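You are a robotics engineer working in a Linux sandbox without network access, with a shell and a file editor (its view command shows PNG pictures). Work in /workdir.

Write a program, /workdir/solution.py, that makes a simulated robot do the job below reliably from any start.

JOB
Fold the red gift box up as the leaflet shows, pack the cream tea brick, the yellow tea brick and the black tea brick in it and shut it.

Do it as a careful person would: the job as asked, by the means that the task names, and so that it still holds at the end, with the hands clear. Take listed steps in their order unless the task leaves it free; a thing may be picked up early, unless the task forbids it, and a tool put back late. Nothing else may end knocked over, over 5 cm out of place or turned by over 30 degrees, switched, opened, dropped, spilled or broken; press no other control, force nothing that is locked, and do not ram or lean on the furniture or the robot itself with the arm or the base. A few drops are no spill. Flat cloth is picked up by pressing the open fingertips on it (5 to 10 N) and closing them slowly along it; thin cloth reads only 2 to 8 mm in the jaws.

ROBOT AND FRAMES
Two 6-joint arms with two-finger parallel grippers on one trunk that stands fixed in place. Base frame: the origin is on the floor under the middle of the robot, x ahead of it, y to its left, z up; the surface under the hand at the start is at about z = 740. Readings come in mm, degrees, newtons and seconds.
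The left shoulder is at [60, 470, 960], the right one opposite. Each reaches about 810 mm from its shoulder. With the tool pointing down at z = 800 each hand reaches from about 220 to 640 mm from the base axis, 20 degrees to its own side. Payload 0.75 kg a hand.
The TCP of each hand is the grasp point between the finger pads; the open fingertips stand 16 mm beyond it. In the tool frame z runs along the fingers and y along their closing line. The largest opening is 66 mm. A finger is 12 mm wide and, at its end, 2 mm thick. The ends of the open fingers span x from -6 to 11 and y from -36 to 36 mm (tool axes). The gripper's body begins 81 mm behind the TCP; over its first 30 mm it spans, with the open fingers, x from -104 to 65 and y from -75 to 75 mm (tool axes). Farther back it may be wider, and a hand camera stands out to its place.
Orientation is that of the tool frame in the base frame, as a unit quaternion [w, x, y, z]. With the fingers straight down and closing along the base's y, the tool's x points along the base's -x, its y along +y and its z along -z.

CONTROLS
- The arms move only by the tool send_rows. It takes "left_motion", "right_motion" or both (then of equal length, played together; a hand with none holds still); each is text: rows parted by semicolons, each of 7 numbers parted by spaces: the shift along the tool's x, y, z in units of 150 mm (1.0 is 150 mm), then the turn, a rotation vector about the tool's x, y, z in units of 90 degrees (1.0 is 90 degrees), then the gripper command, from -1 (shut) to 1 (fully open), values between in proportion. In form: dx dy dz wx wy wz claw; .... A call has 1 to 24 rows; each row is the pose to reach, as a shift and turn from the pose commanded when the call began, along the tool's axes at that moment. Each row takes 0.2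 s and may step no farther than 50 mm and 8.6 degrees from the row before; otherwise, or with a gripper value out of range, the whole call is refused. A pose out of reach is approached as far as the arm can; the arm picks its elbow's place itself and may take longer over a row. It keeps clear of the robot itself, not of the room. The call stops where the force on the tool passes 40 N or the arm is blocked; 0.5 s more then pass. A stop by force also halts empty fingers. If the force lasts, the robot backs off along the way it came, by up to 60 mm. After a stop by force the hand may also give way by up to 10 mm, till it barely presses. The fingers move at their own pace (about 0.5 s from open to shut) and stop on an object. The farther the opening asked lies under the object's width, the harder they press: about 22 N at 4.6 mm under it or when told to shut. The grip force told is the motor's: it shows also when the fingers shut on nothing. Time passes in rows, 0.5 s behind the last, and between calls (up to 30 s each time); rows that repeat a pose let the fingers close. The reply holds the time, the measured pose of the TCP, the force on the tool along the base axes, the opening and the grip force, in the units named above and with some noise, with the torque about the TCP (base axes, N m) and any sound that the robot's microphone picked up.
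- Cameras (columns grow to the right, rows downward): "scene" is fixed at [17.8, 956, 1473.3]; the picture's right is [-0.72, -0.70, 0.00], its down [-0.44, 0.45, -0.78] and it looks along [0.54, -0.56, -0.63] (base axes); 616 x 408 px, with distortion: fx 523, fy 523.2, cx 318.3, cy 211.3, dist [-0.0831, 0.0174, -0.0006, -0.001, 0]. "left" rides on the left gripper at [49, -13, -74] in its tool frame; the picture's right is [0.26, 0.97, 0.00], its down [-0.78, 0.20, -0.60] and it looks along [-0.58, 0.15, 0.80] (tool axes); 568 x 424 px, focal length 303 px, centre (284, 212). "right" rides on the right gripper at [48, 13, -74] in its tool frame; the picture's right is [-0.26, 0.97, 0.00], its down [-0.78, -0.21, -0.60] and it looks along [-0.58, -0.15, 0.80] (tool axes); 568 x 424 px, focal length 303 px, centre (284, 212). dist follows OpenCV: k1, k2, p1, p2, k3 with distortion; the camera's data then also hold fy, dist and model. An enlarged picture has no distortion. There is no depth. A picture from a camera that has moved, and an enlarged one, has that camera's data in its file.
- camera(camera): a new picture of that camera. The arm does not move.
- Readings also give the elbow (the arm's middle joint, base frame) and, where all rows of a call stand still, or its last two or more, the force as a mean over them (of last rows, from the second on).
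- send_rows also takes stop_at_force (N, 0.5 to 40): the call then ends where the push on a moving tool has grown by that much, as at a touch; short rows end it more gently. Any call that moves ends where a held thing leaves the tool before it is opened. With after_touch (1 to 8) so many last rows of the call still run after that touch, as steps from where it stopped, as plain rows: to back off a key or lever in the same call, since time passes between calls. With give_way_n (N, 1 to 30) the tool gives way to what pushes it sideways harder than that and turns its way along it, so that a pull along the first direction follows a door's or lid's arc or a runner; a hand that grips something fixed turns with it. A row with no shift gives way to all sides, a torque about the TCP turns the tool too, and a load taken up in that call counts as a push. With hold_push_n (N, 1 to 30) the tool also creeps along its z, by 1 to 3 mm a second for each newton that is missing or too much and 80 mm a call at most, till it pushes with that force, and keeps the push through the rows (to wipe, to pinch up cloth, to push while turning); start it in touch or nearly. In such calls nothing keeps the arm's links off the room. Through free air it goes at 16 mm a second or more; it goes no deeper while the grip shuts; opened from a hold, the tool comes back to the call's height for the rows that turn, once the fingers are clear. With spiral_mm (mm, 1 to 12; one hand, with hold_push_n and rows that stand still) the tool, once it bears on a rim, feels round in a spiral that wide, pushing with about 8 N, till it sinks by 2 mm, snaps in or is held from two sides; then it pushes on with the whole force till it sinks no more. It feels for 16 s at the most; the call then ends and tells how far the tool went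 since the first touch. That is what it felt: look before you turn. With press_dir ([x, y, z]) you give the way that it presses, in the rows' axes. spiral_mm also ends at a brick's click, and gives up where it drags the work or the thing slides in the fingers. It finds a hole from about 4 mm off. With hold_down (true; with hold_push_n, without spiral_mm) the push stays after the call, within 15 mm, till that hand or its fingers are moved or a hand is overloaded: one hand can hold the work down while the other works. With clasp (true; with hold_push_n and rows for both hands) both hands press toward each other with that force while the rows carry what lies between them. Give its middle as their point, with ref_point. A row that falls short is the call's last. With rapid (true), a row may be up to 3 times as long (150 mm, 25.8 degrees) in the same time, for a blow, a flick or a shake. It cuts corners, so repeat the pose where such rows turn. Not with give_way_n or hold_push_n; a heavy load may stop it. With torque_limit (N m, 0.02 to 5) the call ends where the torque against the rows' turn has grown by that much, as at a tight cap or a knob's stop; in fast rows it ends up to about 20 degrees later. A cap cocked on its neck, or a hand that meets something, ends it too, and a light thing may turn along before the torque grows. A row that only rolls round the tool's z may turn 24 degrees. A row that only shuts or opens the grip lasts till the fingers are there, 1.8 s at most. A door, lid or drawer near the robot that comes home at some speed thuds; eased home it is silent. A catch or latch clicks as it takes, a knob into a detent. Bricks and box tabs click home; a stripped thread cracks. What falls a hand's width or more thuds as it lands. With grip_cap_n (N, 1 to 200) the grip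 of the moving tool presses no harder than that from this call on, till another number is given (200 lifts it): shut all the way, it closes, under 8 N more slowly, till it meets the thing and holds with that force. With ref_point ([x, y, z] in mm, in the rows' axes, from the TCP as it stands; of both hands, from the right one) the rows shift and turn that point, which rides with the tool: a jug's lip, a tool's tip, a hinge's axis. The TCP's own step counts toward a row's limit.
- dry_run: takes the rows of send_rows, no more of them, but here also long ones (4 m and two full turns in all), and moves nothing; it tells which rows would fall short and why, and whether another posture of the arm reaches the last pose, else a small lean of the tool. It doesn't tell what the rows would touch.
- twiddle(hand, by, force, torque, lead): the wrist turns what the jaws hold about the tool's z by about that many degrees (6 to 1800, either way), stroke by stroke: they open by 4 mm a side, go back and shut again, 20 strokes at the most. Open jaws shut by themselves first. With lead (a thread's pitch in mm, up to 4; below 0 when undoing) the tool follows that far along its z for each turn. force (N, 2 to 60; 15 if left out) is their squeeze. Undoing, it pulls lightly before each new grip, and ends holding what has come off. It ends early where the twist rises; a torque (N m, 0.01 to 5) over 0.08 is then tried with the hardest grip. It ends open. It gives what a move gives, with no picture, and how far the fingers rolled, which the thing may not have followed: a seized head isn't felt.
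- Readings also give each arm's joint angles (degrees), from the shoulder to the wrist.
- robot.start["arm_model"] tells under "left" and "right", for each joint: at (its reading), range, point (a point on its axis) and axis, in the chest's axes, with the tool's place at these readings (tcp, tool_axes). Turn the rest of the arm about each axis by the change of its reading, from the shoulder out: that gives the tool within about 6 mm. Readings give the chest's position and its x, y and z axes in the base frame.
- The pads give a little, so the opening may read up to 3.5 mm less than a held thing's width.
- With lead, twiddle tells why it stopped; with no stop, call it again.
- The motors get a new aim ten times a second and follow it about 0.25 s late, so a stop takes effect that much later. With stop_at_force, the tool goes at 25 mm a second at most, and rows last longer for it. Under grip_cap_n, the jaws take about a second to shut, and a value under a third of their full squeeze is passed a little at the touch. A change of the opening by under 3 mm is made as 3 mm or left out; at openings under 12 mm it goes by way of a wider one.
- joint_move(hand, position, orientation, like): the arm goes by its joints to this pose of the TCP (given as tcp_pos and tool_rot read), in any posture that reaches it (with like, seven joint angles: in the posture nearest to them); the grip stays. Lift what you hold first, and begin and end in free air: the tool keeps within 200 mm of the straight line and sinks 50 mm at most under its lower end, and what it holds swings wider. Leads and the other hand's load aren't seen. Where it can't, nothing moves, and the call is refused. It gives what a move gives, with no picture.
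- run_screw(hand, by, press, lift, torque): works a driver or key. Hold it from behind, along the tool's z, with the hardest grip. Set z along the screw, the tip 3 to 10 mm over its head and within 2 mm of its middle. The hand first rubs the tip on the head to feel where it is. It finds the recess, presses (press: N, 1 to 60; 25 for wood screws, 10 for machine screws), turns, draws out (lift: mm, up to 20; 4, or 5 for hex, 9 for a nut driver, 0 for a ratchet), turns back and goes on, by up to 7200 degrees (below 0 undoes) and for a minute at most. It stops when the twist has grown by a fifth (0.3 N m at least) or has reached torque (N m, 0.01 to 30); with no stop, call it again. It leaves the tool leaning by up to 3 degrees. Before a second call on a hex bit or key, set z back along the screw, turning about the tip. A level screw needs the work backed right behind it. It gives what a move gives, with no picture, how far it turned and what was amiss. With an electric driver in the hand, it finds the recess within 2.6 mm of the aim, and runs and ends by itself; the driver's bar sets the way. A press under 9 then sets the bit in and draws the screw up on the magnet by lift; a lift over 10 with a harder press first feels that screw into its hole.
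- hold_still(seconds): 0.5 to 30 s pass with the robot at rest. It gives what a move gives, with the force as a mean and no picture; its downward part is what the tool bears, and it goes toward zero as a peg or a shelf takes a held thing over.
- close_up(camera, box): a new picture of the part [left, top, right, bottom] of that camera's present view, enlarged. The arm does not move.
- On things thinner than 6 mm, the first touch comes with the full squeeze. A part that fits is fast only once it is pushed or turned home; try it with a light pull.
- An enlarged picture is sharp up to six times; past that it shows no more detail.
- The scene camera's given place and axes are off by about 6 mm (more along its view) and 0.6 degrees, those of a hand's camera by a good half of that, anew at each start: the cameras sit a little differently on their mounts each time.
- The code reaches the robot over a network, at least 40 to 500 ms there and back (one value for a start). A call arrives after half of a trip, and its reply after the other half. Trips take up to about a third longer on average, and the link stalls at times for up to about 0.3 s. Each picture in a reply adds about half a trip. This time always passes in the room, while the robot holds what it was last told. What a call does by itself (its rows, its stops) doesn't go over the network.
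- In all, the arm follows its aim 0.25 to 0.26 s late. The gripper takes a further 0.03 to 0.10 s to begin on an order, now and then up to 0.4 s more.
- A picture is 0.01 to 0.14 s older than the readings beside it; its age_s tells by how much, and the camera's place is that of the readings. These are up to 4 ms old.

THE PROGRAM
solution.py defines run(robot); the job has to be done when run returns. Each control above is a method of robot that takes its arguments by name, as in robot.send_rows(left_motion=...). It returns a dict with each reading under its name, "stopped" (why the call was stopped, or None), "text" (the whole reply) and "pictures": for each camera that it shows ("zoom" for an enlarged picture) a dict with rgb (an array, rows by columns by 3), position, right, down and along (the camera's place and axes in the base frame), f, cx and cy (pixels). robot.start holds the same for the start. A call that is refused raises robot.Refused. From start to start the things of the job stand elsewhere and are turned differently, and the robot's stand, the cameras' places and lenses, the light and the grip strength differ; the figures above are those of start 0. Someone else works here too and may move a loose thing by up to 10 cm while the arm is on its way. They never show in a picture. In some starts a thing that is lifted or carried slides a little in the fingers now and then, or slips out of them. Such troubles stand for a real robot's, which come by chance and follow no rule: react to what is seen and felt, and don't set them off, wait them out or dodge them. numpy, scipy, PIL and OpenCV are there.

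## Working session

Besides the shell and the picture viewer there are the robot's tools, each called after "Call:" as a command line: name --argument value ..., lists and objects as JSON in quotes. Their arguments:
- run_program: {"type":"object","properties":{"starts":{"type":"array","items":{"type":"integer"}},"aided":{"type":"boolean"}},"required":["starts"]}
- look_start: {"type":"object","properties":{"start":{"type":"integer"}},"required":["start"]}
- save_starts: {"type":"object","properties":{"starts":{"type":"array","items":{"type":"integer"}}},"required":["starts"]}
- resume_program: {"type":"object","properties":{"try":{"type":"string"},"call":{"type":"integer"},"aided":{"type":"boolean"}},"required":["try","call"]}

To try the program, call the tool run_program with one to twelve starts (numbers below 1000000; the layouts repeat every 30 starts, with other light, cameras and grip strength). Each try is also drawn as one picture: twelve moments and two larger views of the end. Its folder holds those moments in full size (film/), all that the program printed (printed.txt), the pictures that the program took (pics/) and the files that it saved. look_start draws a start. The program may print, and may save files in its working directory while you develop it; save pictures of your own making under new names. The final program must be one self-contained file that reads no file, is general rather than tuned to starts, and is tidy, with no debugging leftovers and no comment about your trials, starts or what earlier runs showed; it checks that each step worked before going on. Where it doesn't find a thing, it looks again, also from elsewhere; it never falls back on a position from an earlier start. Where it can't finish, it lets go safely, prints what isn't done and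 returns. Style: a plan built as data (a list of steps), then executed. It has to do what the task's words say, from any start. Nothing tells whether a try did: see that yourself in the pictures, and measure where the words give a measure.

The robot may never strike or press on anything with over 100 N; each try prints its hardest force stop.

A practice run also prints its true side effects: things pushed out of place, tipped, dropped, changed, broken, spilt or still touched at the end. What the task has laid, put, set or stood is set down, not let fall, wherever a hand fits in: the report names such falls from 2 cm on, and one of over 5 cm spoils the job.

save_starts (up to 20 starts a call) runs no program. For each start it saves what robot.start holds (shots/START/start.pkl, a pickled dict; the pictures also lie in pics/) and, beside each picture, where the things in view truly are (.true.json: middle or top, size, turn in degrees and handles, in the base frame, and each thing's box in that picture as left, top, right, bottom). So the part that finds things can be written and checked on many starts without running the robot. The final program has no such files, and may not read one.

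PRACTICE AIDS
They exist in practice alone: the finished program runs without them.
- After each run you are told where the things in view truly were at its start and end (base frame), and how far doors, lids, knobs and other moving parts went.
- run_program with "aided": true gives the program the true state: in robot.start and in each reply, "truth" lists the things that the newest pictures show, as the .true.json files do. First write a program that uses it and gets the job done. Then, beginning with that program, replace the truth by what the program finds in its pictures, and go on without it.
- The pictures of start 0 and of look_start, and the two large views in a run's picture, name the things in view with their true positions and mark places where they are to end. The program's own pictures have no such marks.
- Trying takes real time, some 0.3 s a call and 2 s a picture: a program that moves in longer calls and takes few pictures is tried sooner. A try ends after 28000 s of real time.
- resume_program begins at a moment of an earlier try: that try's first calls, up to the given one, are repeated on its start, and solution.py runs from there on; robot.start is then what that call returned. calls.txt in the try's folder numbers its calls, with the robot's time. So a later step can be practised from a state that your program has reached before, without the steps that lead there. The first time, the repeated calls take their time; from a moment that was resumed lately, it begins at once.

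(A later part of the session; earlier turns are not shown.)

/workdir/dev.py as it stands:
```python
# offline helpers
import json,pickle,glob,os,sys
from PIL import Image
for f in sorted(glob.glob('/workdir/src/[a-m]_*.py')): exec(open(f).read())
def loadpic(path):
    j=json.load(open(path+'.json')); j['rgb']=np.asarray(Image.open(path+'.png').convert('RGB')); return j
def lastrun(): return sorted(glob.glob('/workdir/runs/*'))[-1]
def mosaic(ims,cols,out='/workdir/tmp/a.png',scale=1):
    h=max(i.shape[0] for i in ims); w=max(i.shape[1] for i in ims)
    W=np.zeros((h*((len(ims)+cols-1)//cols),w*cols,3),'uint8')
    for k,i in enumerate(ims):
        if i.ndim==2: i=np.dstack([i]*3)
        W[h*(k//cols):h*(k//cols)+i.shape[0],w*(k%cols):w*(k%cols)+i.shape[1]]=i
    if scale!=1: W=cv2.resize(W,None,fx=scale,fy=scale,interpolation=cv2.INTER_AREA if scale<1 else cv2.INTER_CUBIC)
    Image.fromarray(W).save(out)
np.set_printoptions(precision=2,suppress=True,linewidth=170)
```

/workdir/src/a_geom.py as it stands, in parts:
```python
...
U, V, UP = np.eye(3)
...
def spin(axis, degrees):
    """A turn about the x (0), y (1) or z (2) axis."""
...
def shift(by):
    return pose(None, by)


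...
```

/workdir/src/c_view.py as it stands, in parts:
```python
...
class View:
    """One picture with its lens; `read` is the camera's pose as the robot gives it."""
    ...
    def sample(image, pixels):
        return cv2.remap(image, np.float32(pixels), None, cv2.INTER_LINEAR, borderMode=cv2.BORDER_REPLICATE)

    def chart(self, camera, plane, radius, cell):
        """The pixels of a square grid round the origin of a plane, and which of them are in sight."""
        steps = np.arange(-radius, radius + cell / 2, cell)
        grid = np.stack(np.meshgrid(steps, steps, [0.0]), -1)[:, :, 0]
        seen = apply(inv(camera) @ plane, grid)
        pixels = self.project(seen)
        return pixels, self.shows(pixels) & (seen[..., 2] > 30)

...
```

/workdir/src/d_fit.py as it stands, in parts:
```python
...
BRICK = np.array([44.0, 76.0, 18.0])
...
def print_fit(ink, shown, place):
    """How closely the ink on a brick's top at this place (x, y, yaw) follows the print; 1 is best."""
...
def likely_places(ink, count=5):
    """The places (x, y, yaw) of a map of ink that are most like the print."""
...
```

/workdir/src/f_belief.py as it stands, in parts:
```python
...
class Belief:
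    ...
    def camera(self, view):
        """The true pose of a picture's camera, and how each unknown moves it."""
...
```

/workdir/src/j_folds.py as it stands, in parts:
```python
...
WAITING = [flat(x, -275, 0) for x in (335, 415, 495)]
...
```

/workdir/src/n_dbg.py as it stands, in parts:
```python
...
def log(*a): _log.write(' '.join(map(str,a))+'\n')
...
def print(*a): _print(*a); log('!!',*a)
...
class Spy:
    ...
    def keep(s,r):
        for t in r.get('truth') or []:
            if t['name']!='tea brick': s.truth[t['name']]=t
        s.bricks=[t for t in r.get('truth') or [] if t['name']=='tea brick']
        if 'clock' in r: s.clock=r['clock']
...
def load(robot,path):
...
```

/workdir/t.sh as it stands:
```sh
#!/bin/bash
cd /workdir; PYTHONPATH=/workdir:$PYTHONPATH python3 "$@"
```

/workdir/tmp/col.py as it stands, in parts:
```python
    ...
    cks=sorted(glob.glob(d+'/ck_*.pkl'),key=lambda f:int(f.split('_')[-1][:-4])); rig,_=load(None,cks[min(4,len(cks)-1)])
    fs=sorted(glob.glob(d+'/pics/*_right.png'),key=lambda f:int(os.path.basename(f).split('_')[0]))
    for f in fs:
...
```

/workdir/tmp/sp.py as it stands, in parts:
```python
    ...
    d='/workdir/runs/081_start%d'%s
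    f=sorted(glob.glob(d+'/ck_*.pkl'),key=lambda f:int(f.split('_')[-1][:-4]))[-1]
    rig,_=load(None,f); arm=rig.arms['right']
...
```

```bash
cd /workdir && cat src/j_folds.py
```

```text
# ---------------------------------------------------------------- folding

def mirrored(how, side):
    """A hold that is given for work on the right side, for work on either."""
    u, v, z = how.spot
    return how if side == "right" else Hold((-u, v, z), 180 - how.toward, how.lean, 180 - how.roll, how.force)


def part(rig, hand):
    """Ends a piece of work: the holding hand lets go and both rise."""
    if rig.arms[OTHER[hand]].pressing:
        withdraw(rig, OTHER[hand], 60)
    for name in (hand, OTHER[hand]):
        rise(rig, name)


def gape(angles, name, point):
    return on_panel(name, angles, point)[0][2]


def start_side(rig, side):
    """Rocks a side up by its back ear, so that it stays open wide enough for a finger."""
    panel, top = PANELS[side + " side"], 32
    grip = ear_grip(side, -20)
    ways = handy(rig, side, [Way(about(panel.pivot - MID * UP, panel.axis, angle) @ grip, 0, -4 * UP) for angle in range(0, top + 1, 4)])
    level = pinch_ear(rig, side, ways[0].pose)
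    ways = [moved(way, level * UP) for way in ways]
    rig.work(side, ways[1:] + ways[-2:2:-2])
    rig.belief.expect({side + " side": springs_back_to(top)}, 4)
    rig.work(side, [Way(shift(3 * UP) @ ways[4].pose, 48)] * 2, cap=NO_CAP)
    withdraw(rig, side)
    part(rig, side)


def sweep(rig, hand, name, top, radius, along, holder):
    """Slides a finger under a panel and sweeps it over to an angle, from which it springs back."""
    panel, angles = PANELS[name], rig.belief.angles
    toward, was, foot = bearing(panel.out), angles[name], panel.pivot + along - MID * UP

    def way(angle):
        point, normal = on_panel(name, {name: angle}, foot + radius * panel.out)
        load = 150 / radius * np.clip((angle - was) / (13 + 0.7 * abs(was)), 0, 1)
        return straddle(toward, np.interp(angle, [20, 90], [48, 35]), point, np.interp(angle, [20, 90], [60, 24]), load * normal)

    first, rest = max(was - 15, 0), springs_back_to(top)
    ways = handy(rig, hand, [way(angle) for angle in np.linspace(first, top, int((top - first) / 8) + 2)])
    gap = panel.length - radius
    outside = moved(ways[0], (gap + 14) * panel.out)
    approach(rig, hand, moved(outside, 22 * UP))
    touch = max(gap - 0.9 * gape(rig.belief.angles, name, foot + panel.length * panel.out), 0)
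    slide_in(rig, hand, outside, moved(ways[0], touch * panel.out))
    hold(rig, OTHER[hand], holder)
    ears = [ear for ear in FOLDS if PANELS[ear].parent == name and abs(angles[ear]) < 20]
    rig.belief.expect({name: rest, **dict.fromkeys(ears, -11)}, 4)
    follow(rig, hand, ways, chunk=5, within=2)
    back = [Way(way.pose) for way in ways[:int(len(ways) * (rest - 14 - first) / (top - first)) - 1:-1]]
    rig.work(hand, back + [moved(back[-1], 18 * panel.out + 45 * UP)], speed=14)
    part(rig, hand)


def turn_ear(rig, side, end, holder):
    """Takes an ear of a raised side by its faces and turns it inward with the wrist."""
    name, angles, top = f"{side} {end} ear", rig.belief.angles, 150
    v, was = 85 * PANELS[name].out[1], angles[name]
    ways = handy(rig, side, [Way(edge_grip({**angles, name: angle}, name, v)) for angle in np.linspace(was, top, 22)])
    hold(rig, OTHER[side], holder)
    pinch_edge(rig, side, ways[0].pose)
    rig.belief.expect({name: springs_back_to(top)}, 6)
    rig.work(side, ways + ways[:int(21 * (90 - was) / (top - was)) - 1:-1], speed=24)
    release(rig, side, 22)
    part(rig, side)


def flatten_ear(rig, side, holder):
    """Squeezes a back ear flat against its side, so that it springs back to square and clears the back wall."""
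    name, angles, s = side + " back ear", rig.belief.angles, SIGN[side]

    def way(wall_angle, angle, gap=0.0):
        poses = panel_poses({side + " side": wall_angle, name: angle})
        outside = -8 * np.cos(np.radians(angle) / 2) - gap
        ear, wall = apply(poses[name], (s * 127.5, 86.2, outside)), apply(poses[side + " side"], (s * 127.5, 30.2, outside))
        return Way(tip_at(axes(-s * poses[side + " side"][:3, 0], wall - ear), (ear + wall) / 2), np.linalg.norm(wall - ear))

    wide, *ways = handy(rig, side, [way(angles[side + " side"], angles[name], 12)]
                        + [way(88, angle) for angle in np.linspace(angles[name], 170, 12)])
    hold(rig, OTHER[side], holder)
    approach(rig, side, moved(wide, 35 * UP))
    rig.work(side, [wide])
    rig.belief.expect({name: 92}, 6)
    rig.work(side, ways + [ways[-1]._replace(opening=0)] * 3)
    rig.work(side, [way._replace(opening=way.opening + 3) for way in ways[::-1]] + [wide, moved(wide, 45 * UP)], speed=16)
    part(rig, side)


def start_crease(rig, crease, top, side, holder):
    """Tips the tray toward a flat panel that is held down, so that the panel afterwards gapes off the table."""
    panel, wall = PANELS[crease], edge_grip(rig.belief.angles, side + " side", 35)
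    grip = about(apply(wall, TIP), panel.axis, 12) @ wall
    ways = handy(rig, "left", [Way(about(panel.pivot, panel.axis, -angle) @ grip, 0, -3 * UP) for angle in np.linspace(0, top, 7)])
    pinch_edge(rig, "left", ways[0].pose)
    hold(rig, "right", holder)
    rig.belief.expect({crease: springs_back_to(top) - 1}, 3)
    rig.work("left", ways[1:] + ways[-1:] * 2 + [Way(way.pose) for way in ways[::-2]])
    withdraw(rig, "right", 50)
    release(rig, "left", 22)
    part(rig, "left")


def kink(rig, holder):
    """Bends the inner wall up from the held front wall, so that it leans inward when that is raised."""
    def way(angle):
        point, normal = on_panel("inner", {"top": 0.6 * angle, "inner": 0.4 * angle}, (22, -147.3, 0))
        return straddle(270, 38, point, np.interp(angle, [30, 80], [40, 16]), (6 + angle / 25) * normal * (angle > 0))

    ways = handy(rig, "right", [way(angle) for angle in range(0, 126, 5)])
    approach(rig, "right", moved(ways[0], 20 * UP - 22 * V))
    slide_in(rig, "right", moved(ways[0], -22 * V), moved(ways[0], -V))
    hold(rig, "left", holder)
    rig.belief.expect({"top": 53, "inner": 0}, 4)
    back = [Way(way.pose, way.opening) for way in ways[:8:-2]]
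    rig.work("right", ways + back + [moved(back[-1], 20 * UP - 25 * V)])
    part(rig, "right")


def clamp(outer, inner, push=NO_PUSH):
    """Fingers round the front wall, with their tips at these places (v, z)."""
    run = np.subtract(inner, outer)
    return straddle(270, bearing(run), np.r_[0, outer], np.linalg.norm(run), push)


WALL_FOOT = clamp((-63, 9), (-36, 4.5), -2 * UP)
RIDGE = Way(tip_at(leaning(150, 33, 180), np.array([-87, -60, 50])), 0)
BEHIND_RIDGE = moved(RIDGE, (-50, 140, 70))


def roll_way(hang, radius, back=0.0):
    """One fingertip backs the front wall; the other is on the inner wall, which hangs so many degrees below level."""
    c, s = np.cos(np.radians(hang)), np.sin(np.radians(hang))
    v = np.interp(hang, [0, 50], [-65.5, -63]) - back
    inner = (v + np.interp(hang, [-40, 0], [4, 7]) - back / 3 + radius * c + 1.5 * s, np.interp(hang, [-40, 0], [51, 46.5]) - radius * s + 1.5 * c)
    push = (0, np.interp(hang, [-40, 0, 20], [6, 3, 0]), -np.interp(hang, [-40, 0, 15, 50, 80], [0, 5, 10, 8, 4]))
    return clamp((v, min(np.interp(hang, [-45, 0, 20, 45, 90], [33, 32, 29, 23, 15.5]), inner[1])), inner, push)


def roll_over(rig, holder):
    """Raises the front wall, rolls the inner wall over the ears and brings it down to the floor; returns the last way.

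    Till the inner wall lies level the front wall leans back, or it would shove the ears inward and jam on them.
    """
    belief, hand = rig.belief, "right"
    raising = [straddle(270, 40, point, 64, normal * (4 + angle / 60) * (angle > 0)) for angle in range(0, 85, 6)
               for point, normal in [on_panel("front", {"front": angle}, (0, -100.5, 0))]]
    over = [straddle(270, lean, (0, -65.5, 33), opening, 6 * V) for lean, opening in ((46, 64), (52, 64), (59, 64), (59, 56), (59, 50), (59, 50))]
    rolling = [roll_way(hang, 31, 7) for hang in range(-54, -5, 6)] + [roll_way(-6, 31, back) for back in (4.5, 2, 0)]
    rolling += [roll_way(hang, 31) for hang in np.linspace(0, 24, 6)]
    sinking = [roll_way(25 + 7 * k, 34 + k) for k in range(6)] + [clamp((-63, 12), (-37, 10), -2 * UP), WALL_FOOT]
    ways = iter(handy(rig, hand, raising + over + rolling + sinking))
    raising, over, rolling, sinking = ([next(ways) for _ in stage] for stage in (raising, over, rolling, sinking))
    first = int(np.clip((belief.angles["front"] - 15) / 6, 0, 10))
    edge = min(corner[1] for ring in outlines(belief.angles)[1:4] for corner in ring)
    outside = moved(raising[first], min(edge - 8 + 100.5, -16) * V)
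    hold(rig, "left", holder)
    approach(rig, hand, moved(outside, 20 * UP))
    slide_in(rig, hand, outside, raising[first])
    rig.work(hand, raising[first + 1:])
    extra = follow(rig, hand, over + rolling, tries=3)
    if np.linalg.norm(short_of(rig, hand, rolling[-1])) > 5.5:
        raise Trouble("the inner wall jams on the ears")
    withdraw(rig, "left", 130)
    belief.expect({"front": 90, "top": 80, "inner": 100, "left side": 89, "right side": 89, "left front ear": 89, "right front ear": 89}, 3)
    follow(rig, hand, sinking, chunk=2, extra=extra)
    return sinking[-1]


def squeeze_wall(rig, low):
    """Squeezes the double wall shut at its foot, which carries the tabs over their slots."""
    belief, arm = rig.belief, rig.arms["right"]
    for _ in range(4):
        rig.work("right", [low] + [low._replace(opening=0)] * 8, cap=NO_CAP)
        if arm.width < 13:
            break
    check_grip(rig, "right", (5, 13))
    belief.set_box(belief.box @ shift((apply(inv(belief.box), arm.tip)[1] + 58.3) * V), 2, 1)
    rig.work("right", [Way(tip_at(axes(-UP, low.pose[:3, 1]), np.array([0, -58.3, 7])), 0, -2 * UP)] * 3, cap=14)


def seat_tabs(rig):
    """While the right hand keeps the double wall shut, the left one presses on its top till the tabs click."""
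    clicks = rig.clicks
    rig.work("left", [BEHIND_RIDGE, backed(RIDGE, 70), backed(RIDGE, 14)], speed=20)
    look(rig, "left")
    for way in (moved(RIDGE, v * V) for v in (0, -3, 2.5)):
        rig.work("left", [moved(way, 6 * UP)] * 2)
        for force in (5, 14, 21, 27):
            rig.work("left", [way._replace(push=-force * UP)] * 3)
            if apply(inv(rig.belief.box), rig.arms["left"].tip)[2] < 44:
                break
        if rig.clicks > clicks:
            break
        rig.work("left", [backed(way, 14)])
    rig.go("right", [Way(rig.arms["right"].goal, 24)] * 3, cap=NO_CAP)
    withdraw(rig, "left", 80)
    withdraw(rig, "right", 60)
    part(rig, "right")


def lock_front(rig, holder):
    """Brings the inner wall down over the ears, unless it is there already, and seats its tabs."""
    if rig.belief.angles["front"] > 75:
        wide, low = handy(rig, "right", [clamp((-72, 11), (-22, 5)), WALL_FOOT])
        travel(rig, "left", placed(rig.belief.box, [BEHIND_RIDGE])[0])
        approach(rig, "right", moved(wide, 60 * UP))
        rig.work("right", [wide])
    else:
        low = roll_over(rig, holder)
    squeeze_wall(rig, low)
    seat_tabs(rig)
    if rig.clicks < 2:
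        raise Trouble("the tabs have not clicked")
    rig.belief.lock({"top": 89, "inner": 91, "left front ear": 89.5, "right front ear": 89.5})


def hook_way(back, lid, lean, radius):
    point, normal = on_panel("lid", {"back": back, "lid": lid}, (20, 106.5 + radius, 0))
    return straddle(90, lean, point, 64, 3 * normal)


def raise_back(rig, holder):
    """Lifts the lid by its far end till the back wall stands; both creases then keep a part of their bend."""
    back, lid = max(rig.belief.angles["back"], 0), rig.belief.angles["lid"]
    ways = [hook_way(angle, lid + min((angle - back) / 2, 12), np.interp(angle, [0, 40], [42, 50]), np.interp(angle, [back, 60], [103, 92]))
            for angle in np.linspace(back, 90, 14)]
    ways = handy(rig, "left", ways + [hook_way(90, angle, 50, np.interp(angle, [20, 50], [92, 84])) for angle in np.linspace(25, 52, 5)])
    hold(rig, "right", holder)
    low = moved(ways[0], -min(apply(ways[0].pose, TIP)[2] - 23, 5) * UP)
    approach(rig, "left", Way(shift(40 * V + 25 * UP) @ low.pose, 64))
    rig.work("left", [Way(shift(40 * V) @ low.pose)])
    rig.work("left", [Way(low.pose)], speed=7)
    rig.belief.expect({"back": 40, "lid": 22}, 8)
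    rig.work("left", ways + [Way(way.pose) for way in ways[:3:-1]])
    withdraw(rig, "left", 75)
    part(rig, "left")


def vee_way(back, lid, push=NO_PUSH):
    """The upper fingertip is on the lid; once the back wall stands, the lower one is behind it."""
    radius = np.interp(back + lid, [60, 110, 130], [85, 62, 52])
    point, _ = on_panel("lid", {"back": back, "lid": lid}, (5, 106.5 + radius, -1.5))
    lean = 50 if back + lid < 125 else np.degrees(np.arccos(np.clip((64.5 - point[1]) / FULL_OPENING, 0.64, 0.93)))
    return Way(tip_at(leaning(90, lean), point, -FULL_OPENING), FULL_OPENING, np.array(push, float))


def pusher_way(lid, flap, push, off=0.0):
    """Closed fingertips on the outside of the lid's flap."""
    radius = np.interp(lid, [70, 77], [26, 20])
    point, normal = on_panel("flap", {"back": 90, "lid": lid, "flap": flap}, (0, 219.5 + radius, -1.5 - off))
    return straddle(270, 48, point, 0, push * normal)


# The lid's and the flap's angles on the way in.
TUCK = [(58, 62), (59, 77), (60, 90), (61, 100), (61, 103), (62, 104), (65, 105), (68, 106), (71, 106), (74, 105), (77, 103)]


def same_turn(way, like):
    """A way with the tool half turned if that brings it nearer to another."""
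    return way if way.pose[:3, 0] @ like.pose[:3, 0] > 0 else way._replace(pose=way.pose @ HALF_TURN)


def lid_as_felt(rig, box):
    """The lid's angle and how far the box has slid back, from where the left hand's fingertips are."""
    arm = rig.arms["left"]
    upper, lower = sorted((apply(inv(box) @ arm.tool, TIP + side * arm.width / 2 * V) for side in (1, -1)), key=lambda tip: tip[1])
    slide = lower[1] - 63
    return 93.3 - bearing((61.5 + slide - upper[1], upper[2] - 46.5)), slide


def tuck_flap(rig, vee, pusher, flap):
    """The left hand brings the lid down while the right one keeps up with it and bends the flap in behind the front wall.

    The flap is bent no farther than it must be: its spring against the front wall is what keeps the lid shut.
    """
    box, lid, slide, extra = rig.belief.box, 57.0, 0.0, {hand: np.zeros(3) for hand in HANDS}
    for aim, bend in TUCK:
        force = 9 * np.clip((bend - flap) / 45, 0.3, 1)
        for _ in range(6):
            ways = {"left": same_turn(vee_way(90, max(aim, 60), (0, -0.85 * force, -1 - 4 * (aim > 62))), vee),
                    "right": same_turn(pusher_way(min(lid + 2.5, max(aim + 1, lid), 78), bend, force), pusher)}
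            sent = {"left": ways["left"], "right": moved(ways["right"], slide * V)}
            rig.play({hand: rig.arms[hand].track(placed(box, [way._replace(push=limited(way.push + extra[hand], 27))]), 12)
                      for hand, way in sent.items()})
            lid, slide = lid_as_felt(rig, box)
            slide *= bend > 70
            for hand, way in {**ways, "right": moved(ways["right"], slide * V)}.items():
                lag = apply(box @ way.pose, TIP) - rig.arms[hand].tip
                extra[hand] += 0.6 * box[:3, :3].T @ rig.arms[hand].stiffness() @ lag
            behind = lid < aim - 2
            extra["left"][2] = min(extra["left"][2], 0) - 2.5 * behind
            if not behind:
                break
        else:
            raise Trouble("the lid does not come down")


def shut(rig, holder):
    """Raises the back wall by the lid and brings that down with its flap tucked in."""
    belief, right = rig.belief, rig.arms["right"]
    back, lid, flap = (belief.angles[fold] for fold in ("back", "lid", "flap"))
    angles = [(back + s * (90 - back), max(lid, min(lid + 10 * s, 45))) for s in np.linspace(0, 1, 9)]
    angles += [(90, angle) for angle in np.linspace(angles[-1][1], max(lid, 45), 3)]
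    rising = [vee_way(a, b, 3.5 * rot(U, a + b) @ UP) for a, b in angles]
    over = [vee_way(90, angle, (0, -3, -5)) for angle in np.linspace(max(lid, 50), 60, 3)]
    closing = [vee_way(90, angle, -4 * UP) for angle in (81, 85, 88)]
    ways = iter(handy(rig, "left", rising + over + closing))
    rising, over, closing = ([next(ways) for _ in stage] for stage in (rising, over, closing))
    pusher, _ = handy(rig, "right", [pusher_way(53, flap, 0, 20), pusher_way(77, 103, 0)])
    hold(rig, "right", holder)
    approach(rig, "left", Way(shift(44 * V - 4 * UP) @ rising[0].pose, FULL_OPENING))
    belief.expect({"back": 87, "lid": 90, "flap": 89}, 3)
    rig.work("left", rising)
    right.pressing = 0.0
    rig.go("right", [moved(Way(right.goal), belief.box[:3, :3] @ (0, -45, 12))])
    rig.work("left", over)
    rig.work("right", [moved(pusher, (0, -30, -5)), pusher])
    tuck_flap(rig, over[-1], pusher, flap)
    withdraw(rig, "right", 70)
    follow(rig, "left", closing, chunk=1, within=2)
    rig.work("left", [Way(shift(by * (UP + V / 2)) @ closing[-1].pose) for by in (8, 50)])
    part(rig, "left")


def press_flush(rig):
    """One fingertip presses the lid down until the other meets the top of the front wall."""
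    way, = handy(rig, "right", [straddle(270, 0, (0, -57.5, 48), 30)])
    approach(rig, "right", moved(way, 30 * UP))
    rig.work("right", [way._replace(push=-force * UP) for force in (4, 8, 12, 12)], speed=8)
    height = apply(inv(rig.belief.box), rig.arms["right"].tip)[2]
    withdraw(rig, "right")
    part(rig, "right")
    if height > 52:
        raise Trouble("the lid does not go down flush")


# ---------------------------------------------------------------- the bricks

COLOURS = ("cream", "yellow", "black")
SLOTS = dict(zip(COLOURS, (-52, 0, 52)))        # along the box's U
BRICK_WIDTHS = (38, 48)
WAITING = [flat(x, -275, 0) for x in (335, 415, 495)]
OPEN_TABLE = np.array([400.0, -150.0])
FOOTPRINT = block(np.linspace(-22, 22, 5), np.linspace(-38, 38, 7), (0,))
FINGERTIPS = block((-29, 29), (-5, 5), (0,))


def brick_grip(lean):
    """In the brick's frame; the hand's camera is on its +y side."""
    return tip_at(leaning(90, lean, -90), 8 * UP)


def facing(T, other):
    """A brick's pose, half turned if that brings it nearer to another."""
    return max((T, T @ flat(0, 0, 180)), key=lambda option: option[:3, 0] @ other[:3, 0])


def is_near(brick, place, mm, degrees):
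    brick = facing(brick, place)
    return np.linalg.norm((brick - place)[:2, 3]) < mm and abs(wrap(yaw_of(brick) - yaw_of(place))) < degrees


def clearance(brick, points):
    """How far these points keep from a brick's sides."""
    return (np.abs(apply(inv(brick), points)[:, :2]) - BRICK[:2] / 2).max(1).min()


def elbow_room(brick, other):
    """How far a brick and the fingertips round it keep from another."""
    return clearance(other, apply(brick, np.vstack([FOOTPRINT, FINGERTIPS])))


def other_bricks(rig, colour):
    return [find_brick(rig, other) for other in COLOURS if other != colour]


def carrying_plan(rig, brick, places, leans):
    """The easiest way to take a brick to one of these places: the grip and the tool's poses here and there."""
    arm, options = rig.arms["right"], []
    for lean, turn, place in product(leans, (0, 180), places):
        grip = brick_grip(lean)
        here, there = brick @ flat(0, 0, turn) @ grip, place @ grip
        poses = [shift(up * UP) @ blend(here, there, s) for s, up in ((0, 0), (0, 45), (0.5, 45), (1, 45), (1, 0))]
        roll = abs(arm.chain.inverse(here)[0][5] - arm.chain.inverse(there)[0][5])
        if roll < 170 and all(arm.room(T) > 3 and space(T) > 10 for T in poses):
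            options.append((abs(lean) + roll / 20, grip, here, there))
    return min(options, key=lambda option: option[0])[1:] if options else None


def drag_brick(rig, brick, others):
    """Drags a brick toward the open table before the right arm, past the box and the other bricks."""
    box = apply(rig.belief.box, place_points(panel_poses(rig.belief.angles), RIM, RIM_OWNER))
    things = np.vstack([box] + [apply(other, FOOTPRINT) for other in others])

    def merit(step):
        room = min(25, *(clearance(shift(s * step) @ brick, things) for s in (0.3, 0.65, 1)))
        return 3 * room - np.linalg.norm((brick[:3, 3] + step)[:2] - OPEN_TABLE)

    step = max((length * heading(way) for length in (60, 120) for way in range(0, 360, 15)), key=merit)
    rig.bricks.clear()
    draw_near(rig, apply(brick, BRICK[2] * UP), step)


def pick(rig, colour, places, leans):
    """Takes a brick after a last look from above; returns the grip, the tool's pose there and the place to carry it to."""
    for _ in range(6):
        others, brick = other_bricks(rig, colour), find_brick(rig, colour)
        plan = carrying_plan(rig, brick, places(others), leans)
        if plan is None or min(elbow_room(brick, other) for other in others) < -3:
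            drag_brick(rig, brick, others)
            continue
        grip, here, there = plan
        stow(rig, "left")
        travel(rig, "right", Way(shift(45 * UP) @ here, FULL_OPENING))
        del rig.bricks[colour]
        if colour in spot(rig, brick, 130) and is_near(rig.bricks[colour], brick, 8, 8):
            here = facing(rig.bricks.pop(colour), here @ inv(grip)) @ grip
            rig.go("right", [Way(shift(18 * UP) @ here, 54)])
            rig.go("right", [Way(here)])
            rig.go("right", [Way(here, 0)] * 2, cap=15)
            check_grip(rig, "right", BRICK_WIDTHS)
            return grip, here, there @ inv(grip)
        rise(rig, "right")
    raise Trouble(f"the {colour} brick cannot be taken")


def carry(rig, poses, height):
    """Carries the brick at a height over these poses of the tool."""
    rig.go("right", [Way(shift(height * UP) @ T) for T in poses], speed=20)
    check_grip(rig, "right", BRICK_WIDTHS)


def grip_as_seen(rig, colour, grip):
    """The grip on the carried brick, which may have slid in the fingers."""
    tool = rig.arms["right"].tool
    brick = tool @ inv(grip)
    view = take(rig, "right")
    seen = spot_bricks(view, rig.belief.camera(view)[0], brick, 25).get(colour, brick)
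    rig.bricks[colour] = facing(seen, brick)
    return inv(rig.bricks[colour]) @ tool


def lower(rig, there):
    rig.go("right", [Way(shift(4 * UP) @ there), Way(there, None, -2 * UP)], speed=14)
    check_grip(rig, "right", BRICK_WIDTHS)
    if rig.arms["right"].tool[2, 3] > there[2, 3] + 8:
        raise Trouble("something lies where the brick should go")


def let_loose(rig, colour, there, grip):
    """Opens the fingers and looks where the brick lies."""
    rig.bricks.pop(colour, None)
    rig.go("right", [Way(there, 51)] * 2, cap=NO_CAP)
    rig.go("right", [Way(shift(20 * UP) @ there), Way(shift(55 * UP) @ there, FULL_OPENING)], speed=16)
    spot(rig, there @ inv(grip), 60)
    rise(rig, "right")
    find_brick(rig, colour)


def move_brick(rig, colour, places, leans, height, aim=None):
    """Carries a brick to one of the places that the others leave, which `aim` may correct. If something is amiss there, it goes back."""
    grip, here, place = pick(rig, colour, places, leans)
    try:
        carry(rig, [here, place @ grip], height)
        if aim:
            grip = grip_as_seen(rig, colour, grip)
            place = aim()
            carry(rig, [place @ grip], height - 3)
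        lower(rig, place @ grip)
    except Trouble:
        rig.bricks.clear()
        check_grip(rig, "right", BRICK_WIDTHS)
        carry(rig, [place @ grip, here], height + 3)
        lower(rig, here)
        let_loose(rig, colour, here, grip)
        raise
    let_loose(rig, colour, place @ grip, grip)


def strays(rig):
    """The bricks that are not in the row to the right, the nearest to it first."""
    bricks = {colour: find_brick(rig, colour) for colour in COLOURS}
    return sorted((colour for colour, brick in bricks.items() if not any(is_near(brick, T, 15, 15) for T in WAITING)),
                  key=lambda colour: bricks[colour][1, 3])


def lay_aside(rig):
    """Puts one more brick into the row to the right, out of the blank's way."""
    def places(others):
        return [shift(rig.belief.table * UP) @ T @ flat(0, 0, turn) for T in WAITING for turn in (0, 180)
                if all(min(elbow_room(T, other), elbow_room(other, T)) > 6 for other in others)]

    for colour in strays(rig)[:1]:
        move_brick(rig, colour, places, (0, 15, -15, 28, -28, 38), 30)


def slot(rig, colour):
    """The place of a brick on the box's floor."""
    return rig.belief.box @ flat(SLOTS[colour], 3, 0, CARD)


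def is_packed(rig, colour):
    return is_near(find_brick(rig, colour), slot(rig, colour), 12, 10)


def pack(rig, colour):
    """Sets a brick on the box's floor."""
    def aim():
        look(rig, "right")
        return slot(rig, colour)

    move_brick(rig, colour, lambda others: [slot(rig, colour)], (0, -15, 15, 28), 56, aim)


def count_bricks(rig):
    """Looks into the box and packs again what is not at its place."""
    rig.bricks.clear()
    look_over(rig, apply(rig.belief.box, (0, -10, CARD)), 240)
    for colour in COLOURS:
        if not is_packed(rig, colour):
            pack(rig, colour)
```

```bash
cd /workdir && ls runs/083_start10/pics | grep right.png | head -30 | tr '\n' ' '; grep -n spot runs/083_start10/trace.txt | head -20; cat > tmp/blk.py <<'E'
from dev import *
exec(open('/workdir/src/n_dbg.py').read())
d='/workdir/runs/083_start10'
rig,_=load(None,d+'/ck_27.pkl')
true=np.array([562,37.]); ims=[]
for n in range(28,70,2):
    fs=glob.glob(d+'/pics/%03d_right.png'%n)
    if not fs: continue
    v=View('right',loadpic(fs[0][:-4])); C=rig.belief.camera(v)[0]
    plane=shift(np.r_[true,rig.belief.table]); radius=30
    pixels, shown = v.chart(C, plane @ shift(BRICK[2] * UP), radius + 44, 1.0)
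    colour, shown = v.sample(v.smooth, pixels), np.float32(shown)
    light = cv2.GaussianBlur(np.log(colour[..., 1] + 12), (0, 0), 0.6)
    disc=cv2.getStructuringElement(cv2.MORPH_ELLIPSE, (9, 9))
    steps = np.vstack([np.zeros(3), np.diag([0.5, 0.5, 1]), -np.diag([0.5, 0.5, 1])])
    ink = cv2.GaussianBlur(np.sqrt(cv2.morphologyEx(light, cv2.MORPH_TOPHAT, disc) + 0.02), (0, 0), 0.9)
    best=(0,None)
    for place in likely_places((ink - cv2.blur(ink, (41, 41))) * shown):
        for _ in range(8): place = max(place + steps, key=partial(print_fit, ink, shown))
        f=print_fit(ink,shown,place)
        if f>best[0]: best=(f,place)
    mid=C[:3,3]+C[:3,2]*(rig.belief.table-C[2,3])/C[2,2]
    print(n,'dist',np.linalg.norm(C[:3,3]-plane[:3,3]).round(),'mid',mid[:2].round(),'shown',shown.mean().round(2),best)
    if shown.mean()>.3: ims+= [np.uint8(colour),np.uint8(np.clip(ink*255,0,255))]
mosaic(ims,6,scale=1.5)
E
./t.sh tmp/blk.py
```

```text
000_right.png 023_right.png 025_right.png 028_right.png 030_right.png 033_right.png 038_right.png 042_right.png 046_right.png 050_right.png 054_right.png 058_right.png 062_right.png 066_right.png 069_right.png 073_right.png 077_right.png 081_right.png 084_right.png 088_right.png 092_right.png 095_right.png 099_right.png 106_right.png 110_right.png 114_right.png 117_right.png 121_right.png 124_right.png 128_right.png 44:30 62s spot<look_over<find_brick | 
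45:   spot cream [ 320. -174.] err [1.  0.5] -0
48:33 66s spot<look_over<find_brick | 
49:   spot cream [ 320. -174.] err [1.  0.5] -0
52:36 71s spot<look_over<find_brick | 
53:   spot yellow [395.  -6.] err [ 2. -1.] -1
56:39 77s spot<look_over<find_brick | 
57:   spot cream [ 320. -174.] err [1.  0.5] -0
60:42 82s spot<look_over<find_brick | 
61:   spot yellow [395.  -6.] err [ 2. -1.] 0
64:45 89s spot<look_over<find_brick | 
65:   spot cream [ 321. -174.] err [2. 0.] -0
68:48 95s spot<look_over<find_brick | 
69:   spot yellow [394.  -6.] err [ 1.  -0.5] -1
72:51 101s spot<look_over<find_brick | 
73:   spot 
76:54 106s spot<look_over<find_brick | 
77:   spot yellow [394.  -5.] err [1.5 0. ] 0
80:57 112s spot<look_over<find_brick | 
81:   spot cream [ 320. -174.] err [1.5 0.5] -0
28 dist 242.0 mid [651. 541.] shown 0.13 (0, None)
!! 28 dist 242.0 mid [651. 541.] shown 0.13 (0, None)
30 dist 305.0 mid [511. 533.] shown 0.0 (0, None)
!! 30 dist 305.0 mid [511. 533.] shown 0.0 (0, None)
38 dist 443.0 mid [495. -88.] shown 1.0 (0.51031893491745, array([104.5,  66. , 255. ]))
!! 38 dist 443.0 mid [495. -88.] shown 1.0 (0.51031893491745, array([104.5,  66. , 255. ]))
42 dist 443.0 mid [496. -87.] shown 1.0 (0.4948575794696808, array([104.5,  65.5, 254. ]))
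!! 42 dist 443.0 mid [496. -87.] shown 1.0 (0.4948575794696808, array([104.5,  65.5, 254. ]))
46 dist 385.0 mid [623. -46.] shown 1.0 (0.5020853281021118, array([103.5,  64. , 253. ]))
!! 46 dist 385.0 mid [623. -46.] shown 1.0 (0.5020853281021118, array([103.5,  64. , 253. ]))
50 dist 442.0 mid [496. -89.] shown 1.0 (0.5032960772514343, array([105.,  66., 255.]))
!! 50 dist 442.0 mid [496. -89.] shown 1.0 (0.5032960772514343, array([105.,  66., 255.]))
54 dist 384.0 mid [625. -44.] shown 1.0 (0.500117301940918, array([104. ,  64.5, 254. ]))
!! 54 dist 384.0 mid [625. -44.] shown 1.0 (0.500117301940918, array([104. ,  64.5, 254. ]))
58 dist 520.0 mid [ 500. -252.] shown 1.0 (0.4688302278518677, array([106.,  64., 252.]))
!! 58 dist 520.0 mid [ 500. -252.] shown 1.0 (0.4688302278518677, array([106.,  64., 252.]))
62 dist 428.0 mid [419.  66.] shown 1.0 (0.43087849020957947, array([78.5, 96.5, 15. ]))
!! 62 dist 428.0 mid [419.  66.] shown 1.0 (0.43087849020957947, array([78.5, 96.5, 15. ]))
66 dist 428.0 mid [ 660. -210.] shown 0.75 (0.4271940373934593, array([102.5,  92. ,  89. ]))
!! 66 dist 428.0 mid [ 660. -210.] shown 0.75 (0.4271940373934593, array([102.5,  92. ,  89. ]))
```

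View /workdir/tmp/a.png

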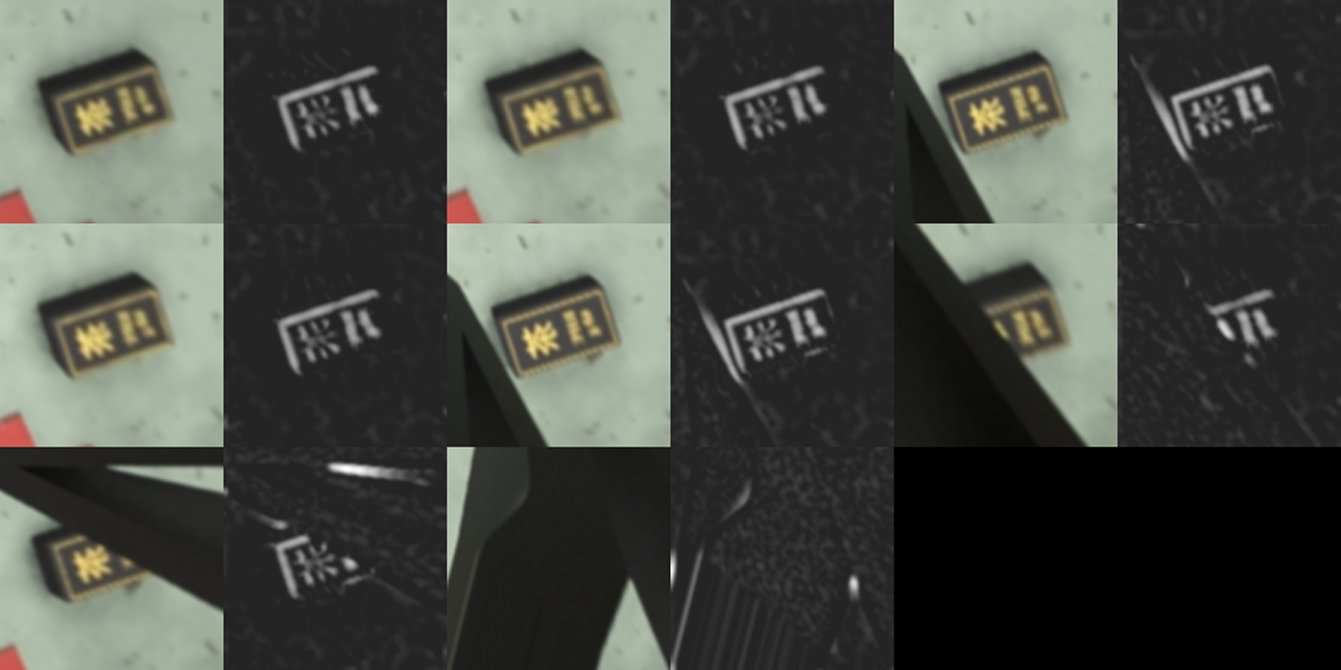

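```bash
cd /workdir; ls shots | tr '\n' ' '; ls runs | tail -40 | tr '\n' ' '; cat src/c_view.py; nproc; cat t.sh; head -12 runs/083_start10/calls.txt | cut -c1-200
```

```text
0 1 10 11 12 13 14 15 16 17 18 19 2 3 4 5 6 7 8 9 063_start12 064_start12 065_start12 066_start12 067_start12 068_start12 069_start12 070_start12 071_start12 072_start12 073_start12 074_start12 075_start12 076_start12 077_start0 077_start1 077_start2 077_start3 078_start0 079_start0 079_start1 079_start2 079_start3 080_start4 080_start5 080_start6 080_start7 081_start12 081_start16 081_start17 081_start19 081_start6 081_start7 082_start16 083_start10 083_start12 083_start16 083_start17 083_start8 083_start9 

# ---------------------------------------------------------------- pictures

RED = 0.3                                       # the least redness of the box's faces


class View:
    """One picture with its lens; `read` is the camera's pose as the robot gives it."""

    def __init__(self, name, picture):
        self.name = name
        self.rgb = np.asarray(picture["rgb"])[..., :3]
        given = np.column_stack([picture["right"], picture["down"], picture["along"]])
        left, _, right = np.linalg.svd(given)
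        self.read = pose(left @ right, picture["position"])
        self.f = np.array([picture["f"], picture.get("fy", picture["f"])], float)
        self.centre = np.array([picture["cx"], picture["cy"]], float) - 0.5
        self.dist = picture.get("dist")
        self.height, self.width = self.rgb.shape[:2]
        self.hidden = np.zeros((self.height, self.width), bool)
        self.smooth = cv2.GaussianBlur(self.rgb.astype(np.float32), (0, 0), 0.8)
        self.redness = (self.smooth[..., 0] - self.smooth[..., 1:].max(2)) / (self.smooth[..., 0] + 8)

    def project(self, points):
        """Pixels of points that are given in the camera's frame."""
        xy = points[..., :2] / np.maximum(points[..., 2:], 1.0)
        if self.dist is not None:
            k1, k2, p1, p2, k3 = self.dist
            x, y = xy[..., 0], xy[..., 1]
            r2 = np.minimum(x * x + y * y, 1.5)
            gain = 1 + r2 * (k1 + r2 * (k2 + r2 * k3))
            xy = np.stack([x * gain + 2 * p1 * x * y + p2 * (r2 + 2 * x * x),
                           y * gain + p1 * (r2 + 2 * y * y) + 2 * p2 * x * y], -1)
        return xy * self.f + self.centre

    def shows(self, pixels, margin=2):
        x, y = pixels[..., 0], pixels[..., 1]
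        inside = (x >= margin) & (x < self.width - 1 - margin) & (y >= margin) & (y < self.height - 1 - margin)
        return inside & ~self.hidden[np.clip(y, 0, self.height - 1).astype(int), np.clip(x, 0, self.width - 1).astype(int)]

    @staticmethod
    def sample(image, pixels):
        return cv2.remap(image, np.float32(pixels), None, cv2.INTER_LINEAR, borderMode=cv2.BORDER_REPLICATE)

    def chart(self, camera, plane, radius, cell):
        """The pixels of a square grid round the origin of a plane, and which of them are in sight."""
        steps = np.arange(-radius, radius + cell / 2, cell)
        grid = np.stack(np.meshgrid(steps, steps, [0.0]), -1)[:, :, 0]
        seen = apply(inv(camera) @ plane, grid)
        pixels = self.project(seen)
        return pixels, self.shows(pixels) & (seen[..., 2] > 30)

    def hide(self, camera, hulls, margin=5):
        """Marks what these convex bodies cover."""
        mask = np.zeros(self.hidden.shape, np.uint8)
        for hull in hulls:
            seen = apply(inv(camera), hull)
            near, far = seen[seen[:, 2] < 8], seen[seen[:, 2] >= 8]
            cuts = [a + (b - a) * (8 - a[2]) / (b[2] - a[2]) for a in near for b in far]
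            if len(far):
                pixels = np.clip(self.project(np.vstack([far] + cuts)), -20000, 20000)
                cv2.fillConvexPoly(mask, cv2.convexHull(np.int32(pixels)), 1)
        self.hidden |= cv2.dilate(mask, np.ones((2 * margin + 1,) * 2, np.uint8)) > 0
2
#!/bin/bash
cd /workdir; PYTHONPATH=/workdir:$PYTHONPATH python3 "$@"
1 0.2 s camera
2 1.7 s joint_move
3 4.3 s send_rows
4 5.3 s joint_move
5 8.3 s send_rows
6 9.9 s send_rows
7 10.2 s camera
8 13.5 s send_rows
9 13.8 s camera
10 18.5 s send_rows
11 18.8 s camera
12 21.8 s send_rows
```

```bash
cd /workdir && python3 -c "
import json,glob
j=json.load(open(glob.glob('shots/10/**/*scene.true.json',recursive=True)[0]))
for t in (j if isinstance(j,list) else j.get('things',j)):
    if 'brick' in str(t): print(t)
"; cat > tmp/inks.py <<'E'
from dev import *
import builtins
exec(open('/workdir/src/n_dbg.py').read()); print=builtins.print
steps = np.vstack([np.zeros(3), np.diag([0.5, 0.5, 1]), -np.diag([0.5, 0.5, 1])])
def disc(n): return cv2.getStructuringElement(cv2.MORPH_ELLIPSE, (n, n))
def hat(light,kind,n): return cv2.GaussianBlur(np.sqrt(cv2.morphologyEx(light, kind, disc(n)) + 0.02), (0, 0), 0.9)
def variants(colour,kind):
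    light = cv2.GaussianBlur(np.log(colour[..., 1] + 12), (0, 0), 0.6)
    out={'d9':hat(light,kind,9),'d15':hat(light,kind,15),'d21':hat(light,kind,21)}
    sharp=light+1.5*(cv2.GaussianBlur(light,(0,0),.8)-cv2.GaussianBlur(light,(0,0),2.5))
    out['s13']=hat(sharp,kind,13)
    s=1 if kind==cv2.MORPH_TOPHAT else -1
    out['dog']=np.tanh(s*(cv2.GaussianBlur(light,(0,0),.7)-cv2.GaussianBlur(light,(0,0),4))/.15)
    return out
res=[]
for run in sys.argv[1:]:
    d='/workdir/runs/'+run.replace('.','_start'); st=int(run.split('.')[1])
    cks=sorted(glob.glob(d+'/ck_*.pkl'),key=lambda f:int(f.split('_')[-1][:-4])); rig,_=load(None,cks[0])
    j=json.load(open(glob.glob('/workdir/shots/%d/**/*scene.true.json'%st,recursive=True)[0]))
    j=j if isinstance(j,list) else j['things']
    truth=[np.array(t['centre'][:2]) for t in j if t['name']=='tea brick']+[T[:2,3] for T in WAITING]
    fs=sorted(glob.glob(d+'/pics/*_right.png'),key=lambda f:int(os.path.basename(f).split('_')[0])); last=None; cnt=0
    for f in fs:
        n=int(os.path.basename(f).split('_')[0])
        if n<30 or n>170 or cnt>=10: continue
        v=View('right',loadpic(f[:-4])); C=rig.belief.camera(v)[0]
        if C[2,2]>-.5 or C[2,3]-rig.belief.table<190: continue
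        if last is not None and any(np.linalg.norm(C[:3,3]-l)<15 for l in last): continue
        last=(last or [])+[C[:3,3]]; cnt+=1
        ray=C[:3,:3]@spin(0,0)@np.array([0,0,1.])
        mid=C[:3,3]+ray*(rig.belief.table-C[2,3])/ray[2]; mid=mid*.7+.3*np.r_[C[:2,3],mid[2]]
        radius=224
        pixels, shown = v.chart(C, shift(mid+BRICK[2]*UP), radius + 44, 1.0)
        colour, shown = v.sample(v.smooth, pixels), np.float32(shown)
        for kind in (cv2.MORPH_BLACKHAT,cv2.MORPH_TOPHAT):
            for name,ink in variants(colour,kind).items():
                for place in likely_places((ink - cv2.blur(ink, (41, 41))) * shown):
                    for _ in range(6): place = max(place + steps, key=partial(print_fit, ink, shown))
                    xy=place[:2]-radius-44+mid[:2]; e=[np.linalg.norm(xy-t) for t in truth]
                    res.append((run,n,int(kind==cv2.MORPH_TOPHAT),name,print_fit(ink,shown,place),int(np.argmin(e)),min(e),xy,place[2],np.linalg.norm(C[:3,3]-np.r_[xy,758])))
pickle.dump(res,open('/workdir/tmp/inks_%s.pkl'%sys.argv[1],'wb'))
E
(timeout 560 ./t.sh tmp/inks.py 083.10 083.12 083.16 083.17 083.8 083.9 081.19 & timeout 560 ./t.sh tmp/inks.py 079.0 079.1 079.2 079.3 080.4 080.5 081.6 081.7; wait); ls tmp/inks_*
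```

```text
{'name': 'tea brick', 'centre': [319.0, -174.0, 749.0], 'size': [44.0, 76.0, 18.0], 'yaw': 16.0, 'tilt': 0, 'foot_top_z': [740.0, 758.0], 'box': [418, 161, 435, 183]}
{'name': 'tea brick', 'centre': [393.0, -5.0, 749.0], 'size': [44.0, 76.0, 18.0], 'yaw': -107.0, 'tilt': 0, 'foot_top_z': [740.0, 758.0]}
{'name': 'tea brick', 'centre': [562.0, 37.0, 749.0], 'size': [44.0, 76.0, 18.0], 'yaw': 72.0, 'tilt': 0, 'foot_top_z': [740.0, 758.0], 'box': [320, 172, 344, 192]}
tmp/inks_079.0.pkl
tmp/inks_083.10.pkl
```

```bash
cd /workdir && cat > tmp/inks2.py <<'E'
import pickle,glob,numpy as np,collections
R=sum((pickle.load(open(f,'rb')) for f in glob.glob('/workdir/tmp/inks_*.pkl')),[])
names=['d9','d15','d21','s13','dog']
# a sighting = (run,pic,truth idx) for which some variant gives fit>.6 within 7 mm
S=collections.defaultdict(dict); F=collections.defaultdict(list)
for run,n,kind,name,fit,i,e,xy,yaw,dist in R:
    if e<8: S[run,n,i][kind,name]=max(fit,S[run,n,i].get((kind,name),0)); S[run,n,i]['d']=dist
    else: F[kind,name].append((round(fit,2),run,n,round(e),xy.round()))
for kind in (0,1):
    rows=[(k,[v.get((kind,nm),0) for nm in names],v['d']) for k,v in S.items() if max(v.get((kind,nm),0) for nm in names)>max(.62,max(v.get((1-kind,nm),0) for nm in names))]
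    A=np.array([r[1] for r in rows]); print('kind',kind,len(A),names)
    for p in (0,5,10,25,50): print(' pct',p,np.percentile(A,p,0).round(2))
    for nm in names:
        f=sorted(F[kind,nm],key=lambda x:-x[0]); print('  false',nm,[x[:4] for x in f[:7]])
    for r in sorted(rows,key=lambda r:r[1][0])[:10]: print('   ',r[0],np.round(r[1],2),round(r[2]))
E
python3 tmp/inks2.py
```

```text
kind 0 60 ['d9', 'd15', 'd21', 's13', 'dog']
 pct 0 [0.64 0.66 0.   0.61 0.  ]
 pct 5 [0.69 0.72 0.71 0.7  0.53]
 pct 10 [0.71 0.72 0.71 0.71 0.57]
 pct 25 [0.75 0.76 0.76 0.74 0.61]
 pct 50 [0.79 0.79 0.79 0.78 0.65]
  false d9 [(0.85, '079.2', 47, 10), (0.82, '081.19', 39, 10), (0.79, '081.19', 47, 9), (0.73, '081.19', 39, 10), (0.72, '081.19', 51, 10), (0.63, '079.1', 49, 29), (0.62, '079.1', 78, 30)]
  false d15 [(0.85, '079.2', 47, 10), (0.82, '081.19', 39, 10), (0.8, '081.19', 47, 9), (0.75, '081.19', 39, 10), (0.73, '081.19', 51, 10), (0.65, '079.1', 49, 29), (0.64, '079.1', 45, 21)]
  false d21 [(0.85, '079.2', 47, 10), (0.82, '081.19', 39, 10), (0.8, '081.19', 47, 9), (0.77, '083.12', 49, 8), (0.76, '081.19', 39, 10), (0.73, '081.19', 51, 9), (0.66, '079.1', 49, 29)]
  false s13 [(0.84, '079.2', 47, 10), (0.82, '081.19', 39, 11), (0.79, '081.19', 47, 9), (0.76, '081.19', 39, 10), (0.65, '081.19', 51, 10), (0.62, '079.1', 49, 29), (0.59, '079.1', 78, 30)]
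  false dog [(0.71, '081.19', 39, 10), (0.69, '079.2', 47, 10), (0.68, '081.19', 47, 9), (0.66, '081.19', 39, 11), (0.51, '079.3', 48, 24), (0.5, '083.10', 73, 30), (0.5, '083.17', 145, 359)]
    ('083.10', 73, 1) [0.64 0.69 0.71 0.71 0.71] 421
    ('083.10', 69, 1) [0.66 0.66 0.65 0.67 0.62] 300
    ('081.6', 50, 0) [0.68 0.72 0.76 0.71 0.68] 477
    ('079.3', 48, 0) [0.69 0.73 0.73 0.72 0.73] 474
    ('083.8', 50, 1) [0.71 0.71 0.71 0.71 0.61] 316
    ('083.10', 81, 1) [0.71 0.72 0.71 0.7  0.63] 254
    ('081.7', 40, 0) [0.71 0.72 0.71 0.61 0.  ] 334
    ('080.5', 38, 1) [0.72 0.72 0.72 0.7  0.64] 294
    ('079.1', 75, 0) [0.73 0.75 0.75 0.77 0.67] 359
    ('083.12', 49, 0) [0.73 0.75 0.   0.73 0.72] 445
kind 1 43 ['d9', 'd15', 'd21', 's13', 'dog']
 pct 0 [0.   0.51 0.61 0.   0.5 ]
 pct 5 [0.45 0.52 0.63 0.49 0.6 ]
 pct 10 [0.47 0.54 0.63 0.5  0.66]
 pct 25 [0.52 0.61 0.7  0.54 0.71]
 pct 50 [0.63 0.71 0.77 0.64 0.73]
  false d9 [(0.84, '079.2', 43, 9), (0.7, '079.2', 39, 9), (0.69, '081.19', 51, 10), (0.57, '079.2', 43, 26), (0.55, '080.5', 145, 272), (0.55, '083.8', 38, 186), (0.55, '083.8', 46, 186)]
  false d15 [(0.88, '079.2', 43, 9), (0.77, '079.2', 39, 9), (0.76, '081.19', 51, 10), (0.6, '079.2', 43, 26), (0.6, '081.6', 73, 26), (0.6, '083.16', 66, 75), (0.59, '079.1', 67, 194)]
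  false d21 [(0.88, '079.2', 43, 9), (0.79, '079.2', 39, 9), (0.77, '081.19', 51, 10), (0.66, '081.6', 73, 26), (0.63, '079.0', 38, 28), (0.63, '079.0', 42, 27), (0.63, '079.1', 82, 28)]
  false s13 [(0.84, '079.2', 43, 9), (0.73, '081.19', 51, 10), (0.71, '079.2', 39, 9), (0.56, '079.0', 42, 69), (0.56, '081.7', 40, 136), (0.55, '079.2', 43, 195), (0.55, '083.8', 46, 187)]
  false dog [(0.74, '079.2', 43, 9), (0.73, '079.2', 39, 9), (0.65, '081.19', 51, 10), (0.59, '081.6', 50, 26), (0.57, '079.0', 38, 27), (0.57, '079.1', 37, 28), (0.56, '079.0', 42, 26)]
    ('083.10', 62, 2) [0.   0.54 0.62 0.   0.6 ] 415
    ('079.1', 45, 2) [0.42 0.53 0.64 0.45 0.73] 435
    ('083.10', 77, 2) [0.45 0.51 0.63 0.49 0.72] 363
    ('081.6', 50, 2) [0.46 0.51 0.63 0.49 0.76] 426
    ('083.10', 69, 2) [0.47 0.59 0.7  0.51 0.72] 370
    ('083.10', 38, 2) [0.48 0.52 0.61 0.5  0.72] 431
    ('079.1', 37, 2) [0.48 0.59 0.7  0.55 0.75] 371
    ('083.10', 46, 2) [0.5  0.56 0.69 0.53 0.72] 370
    ('081.6', 69, 2) [0.5  0.61 0.63 0.53 0.53] 342
    ('083.16', 51, 2) [0.51 0.61 0.68 0.56 0.66] 355
```

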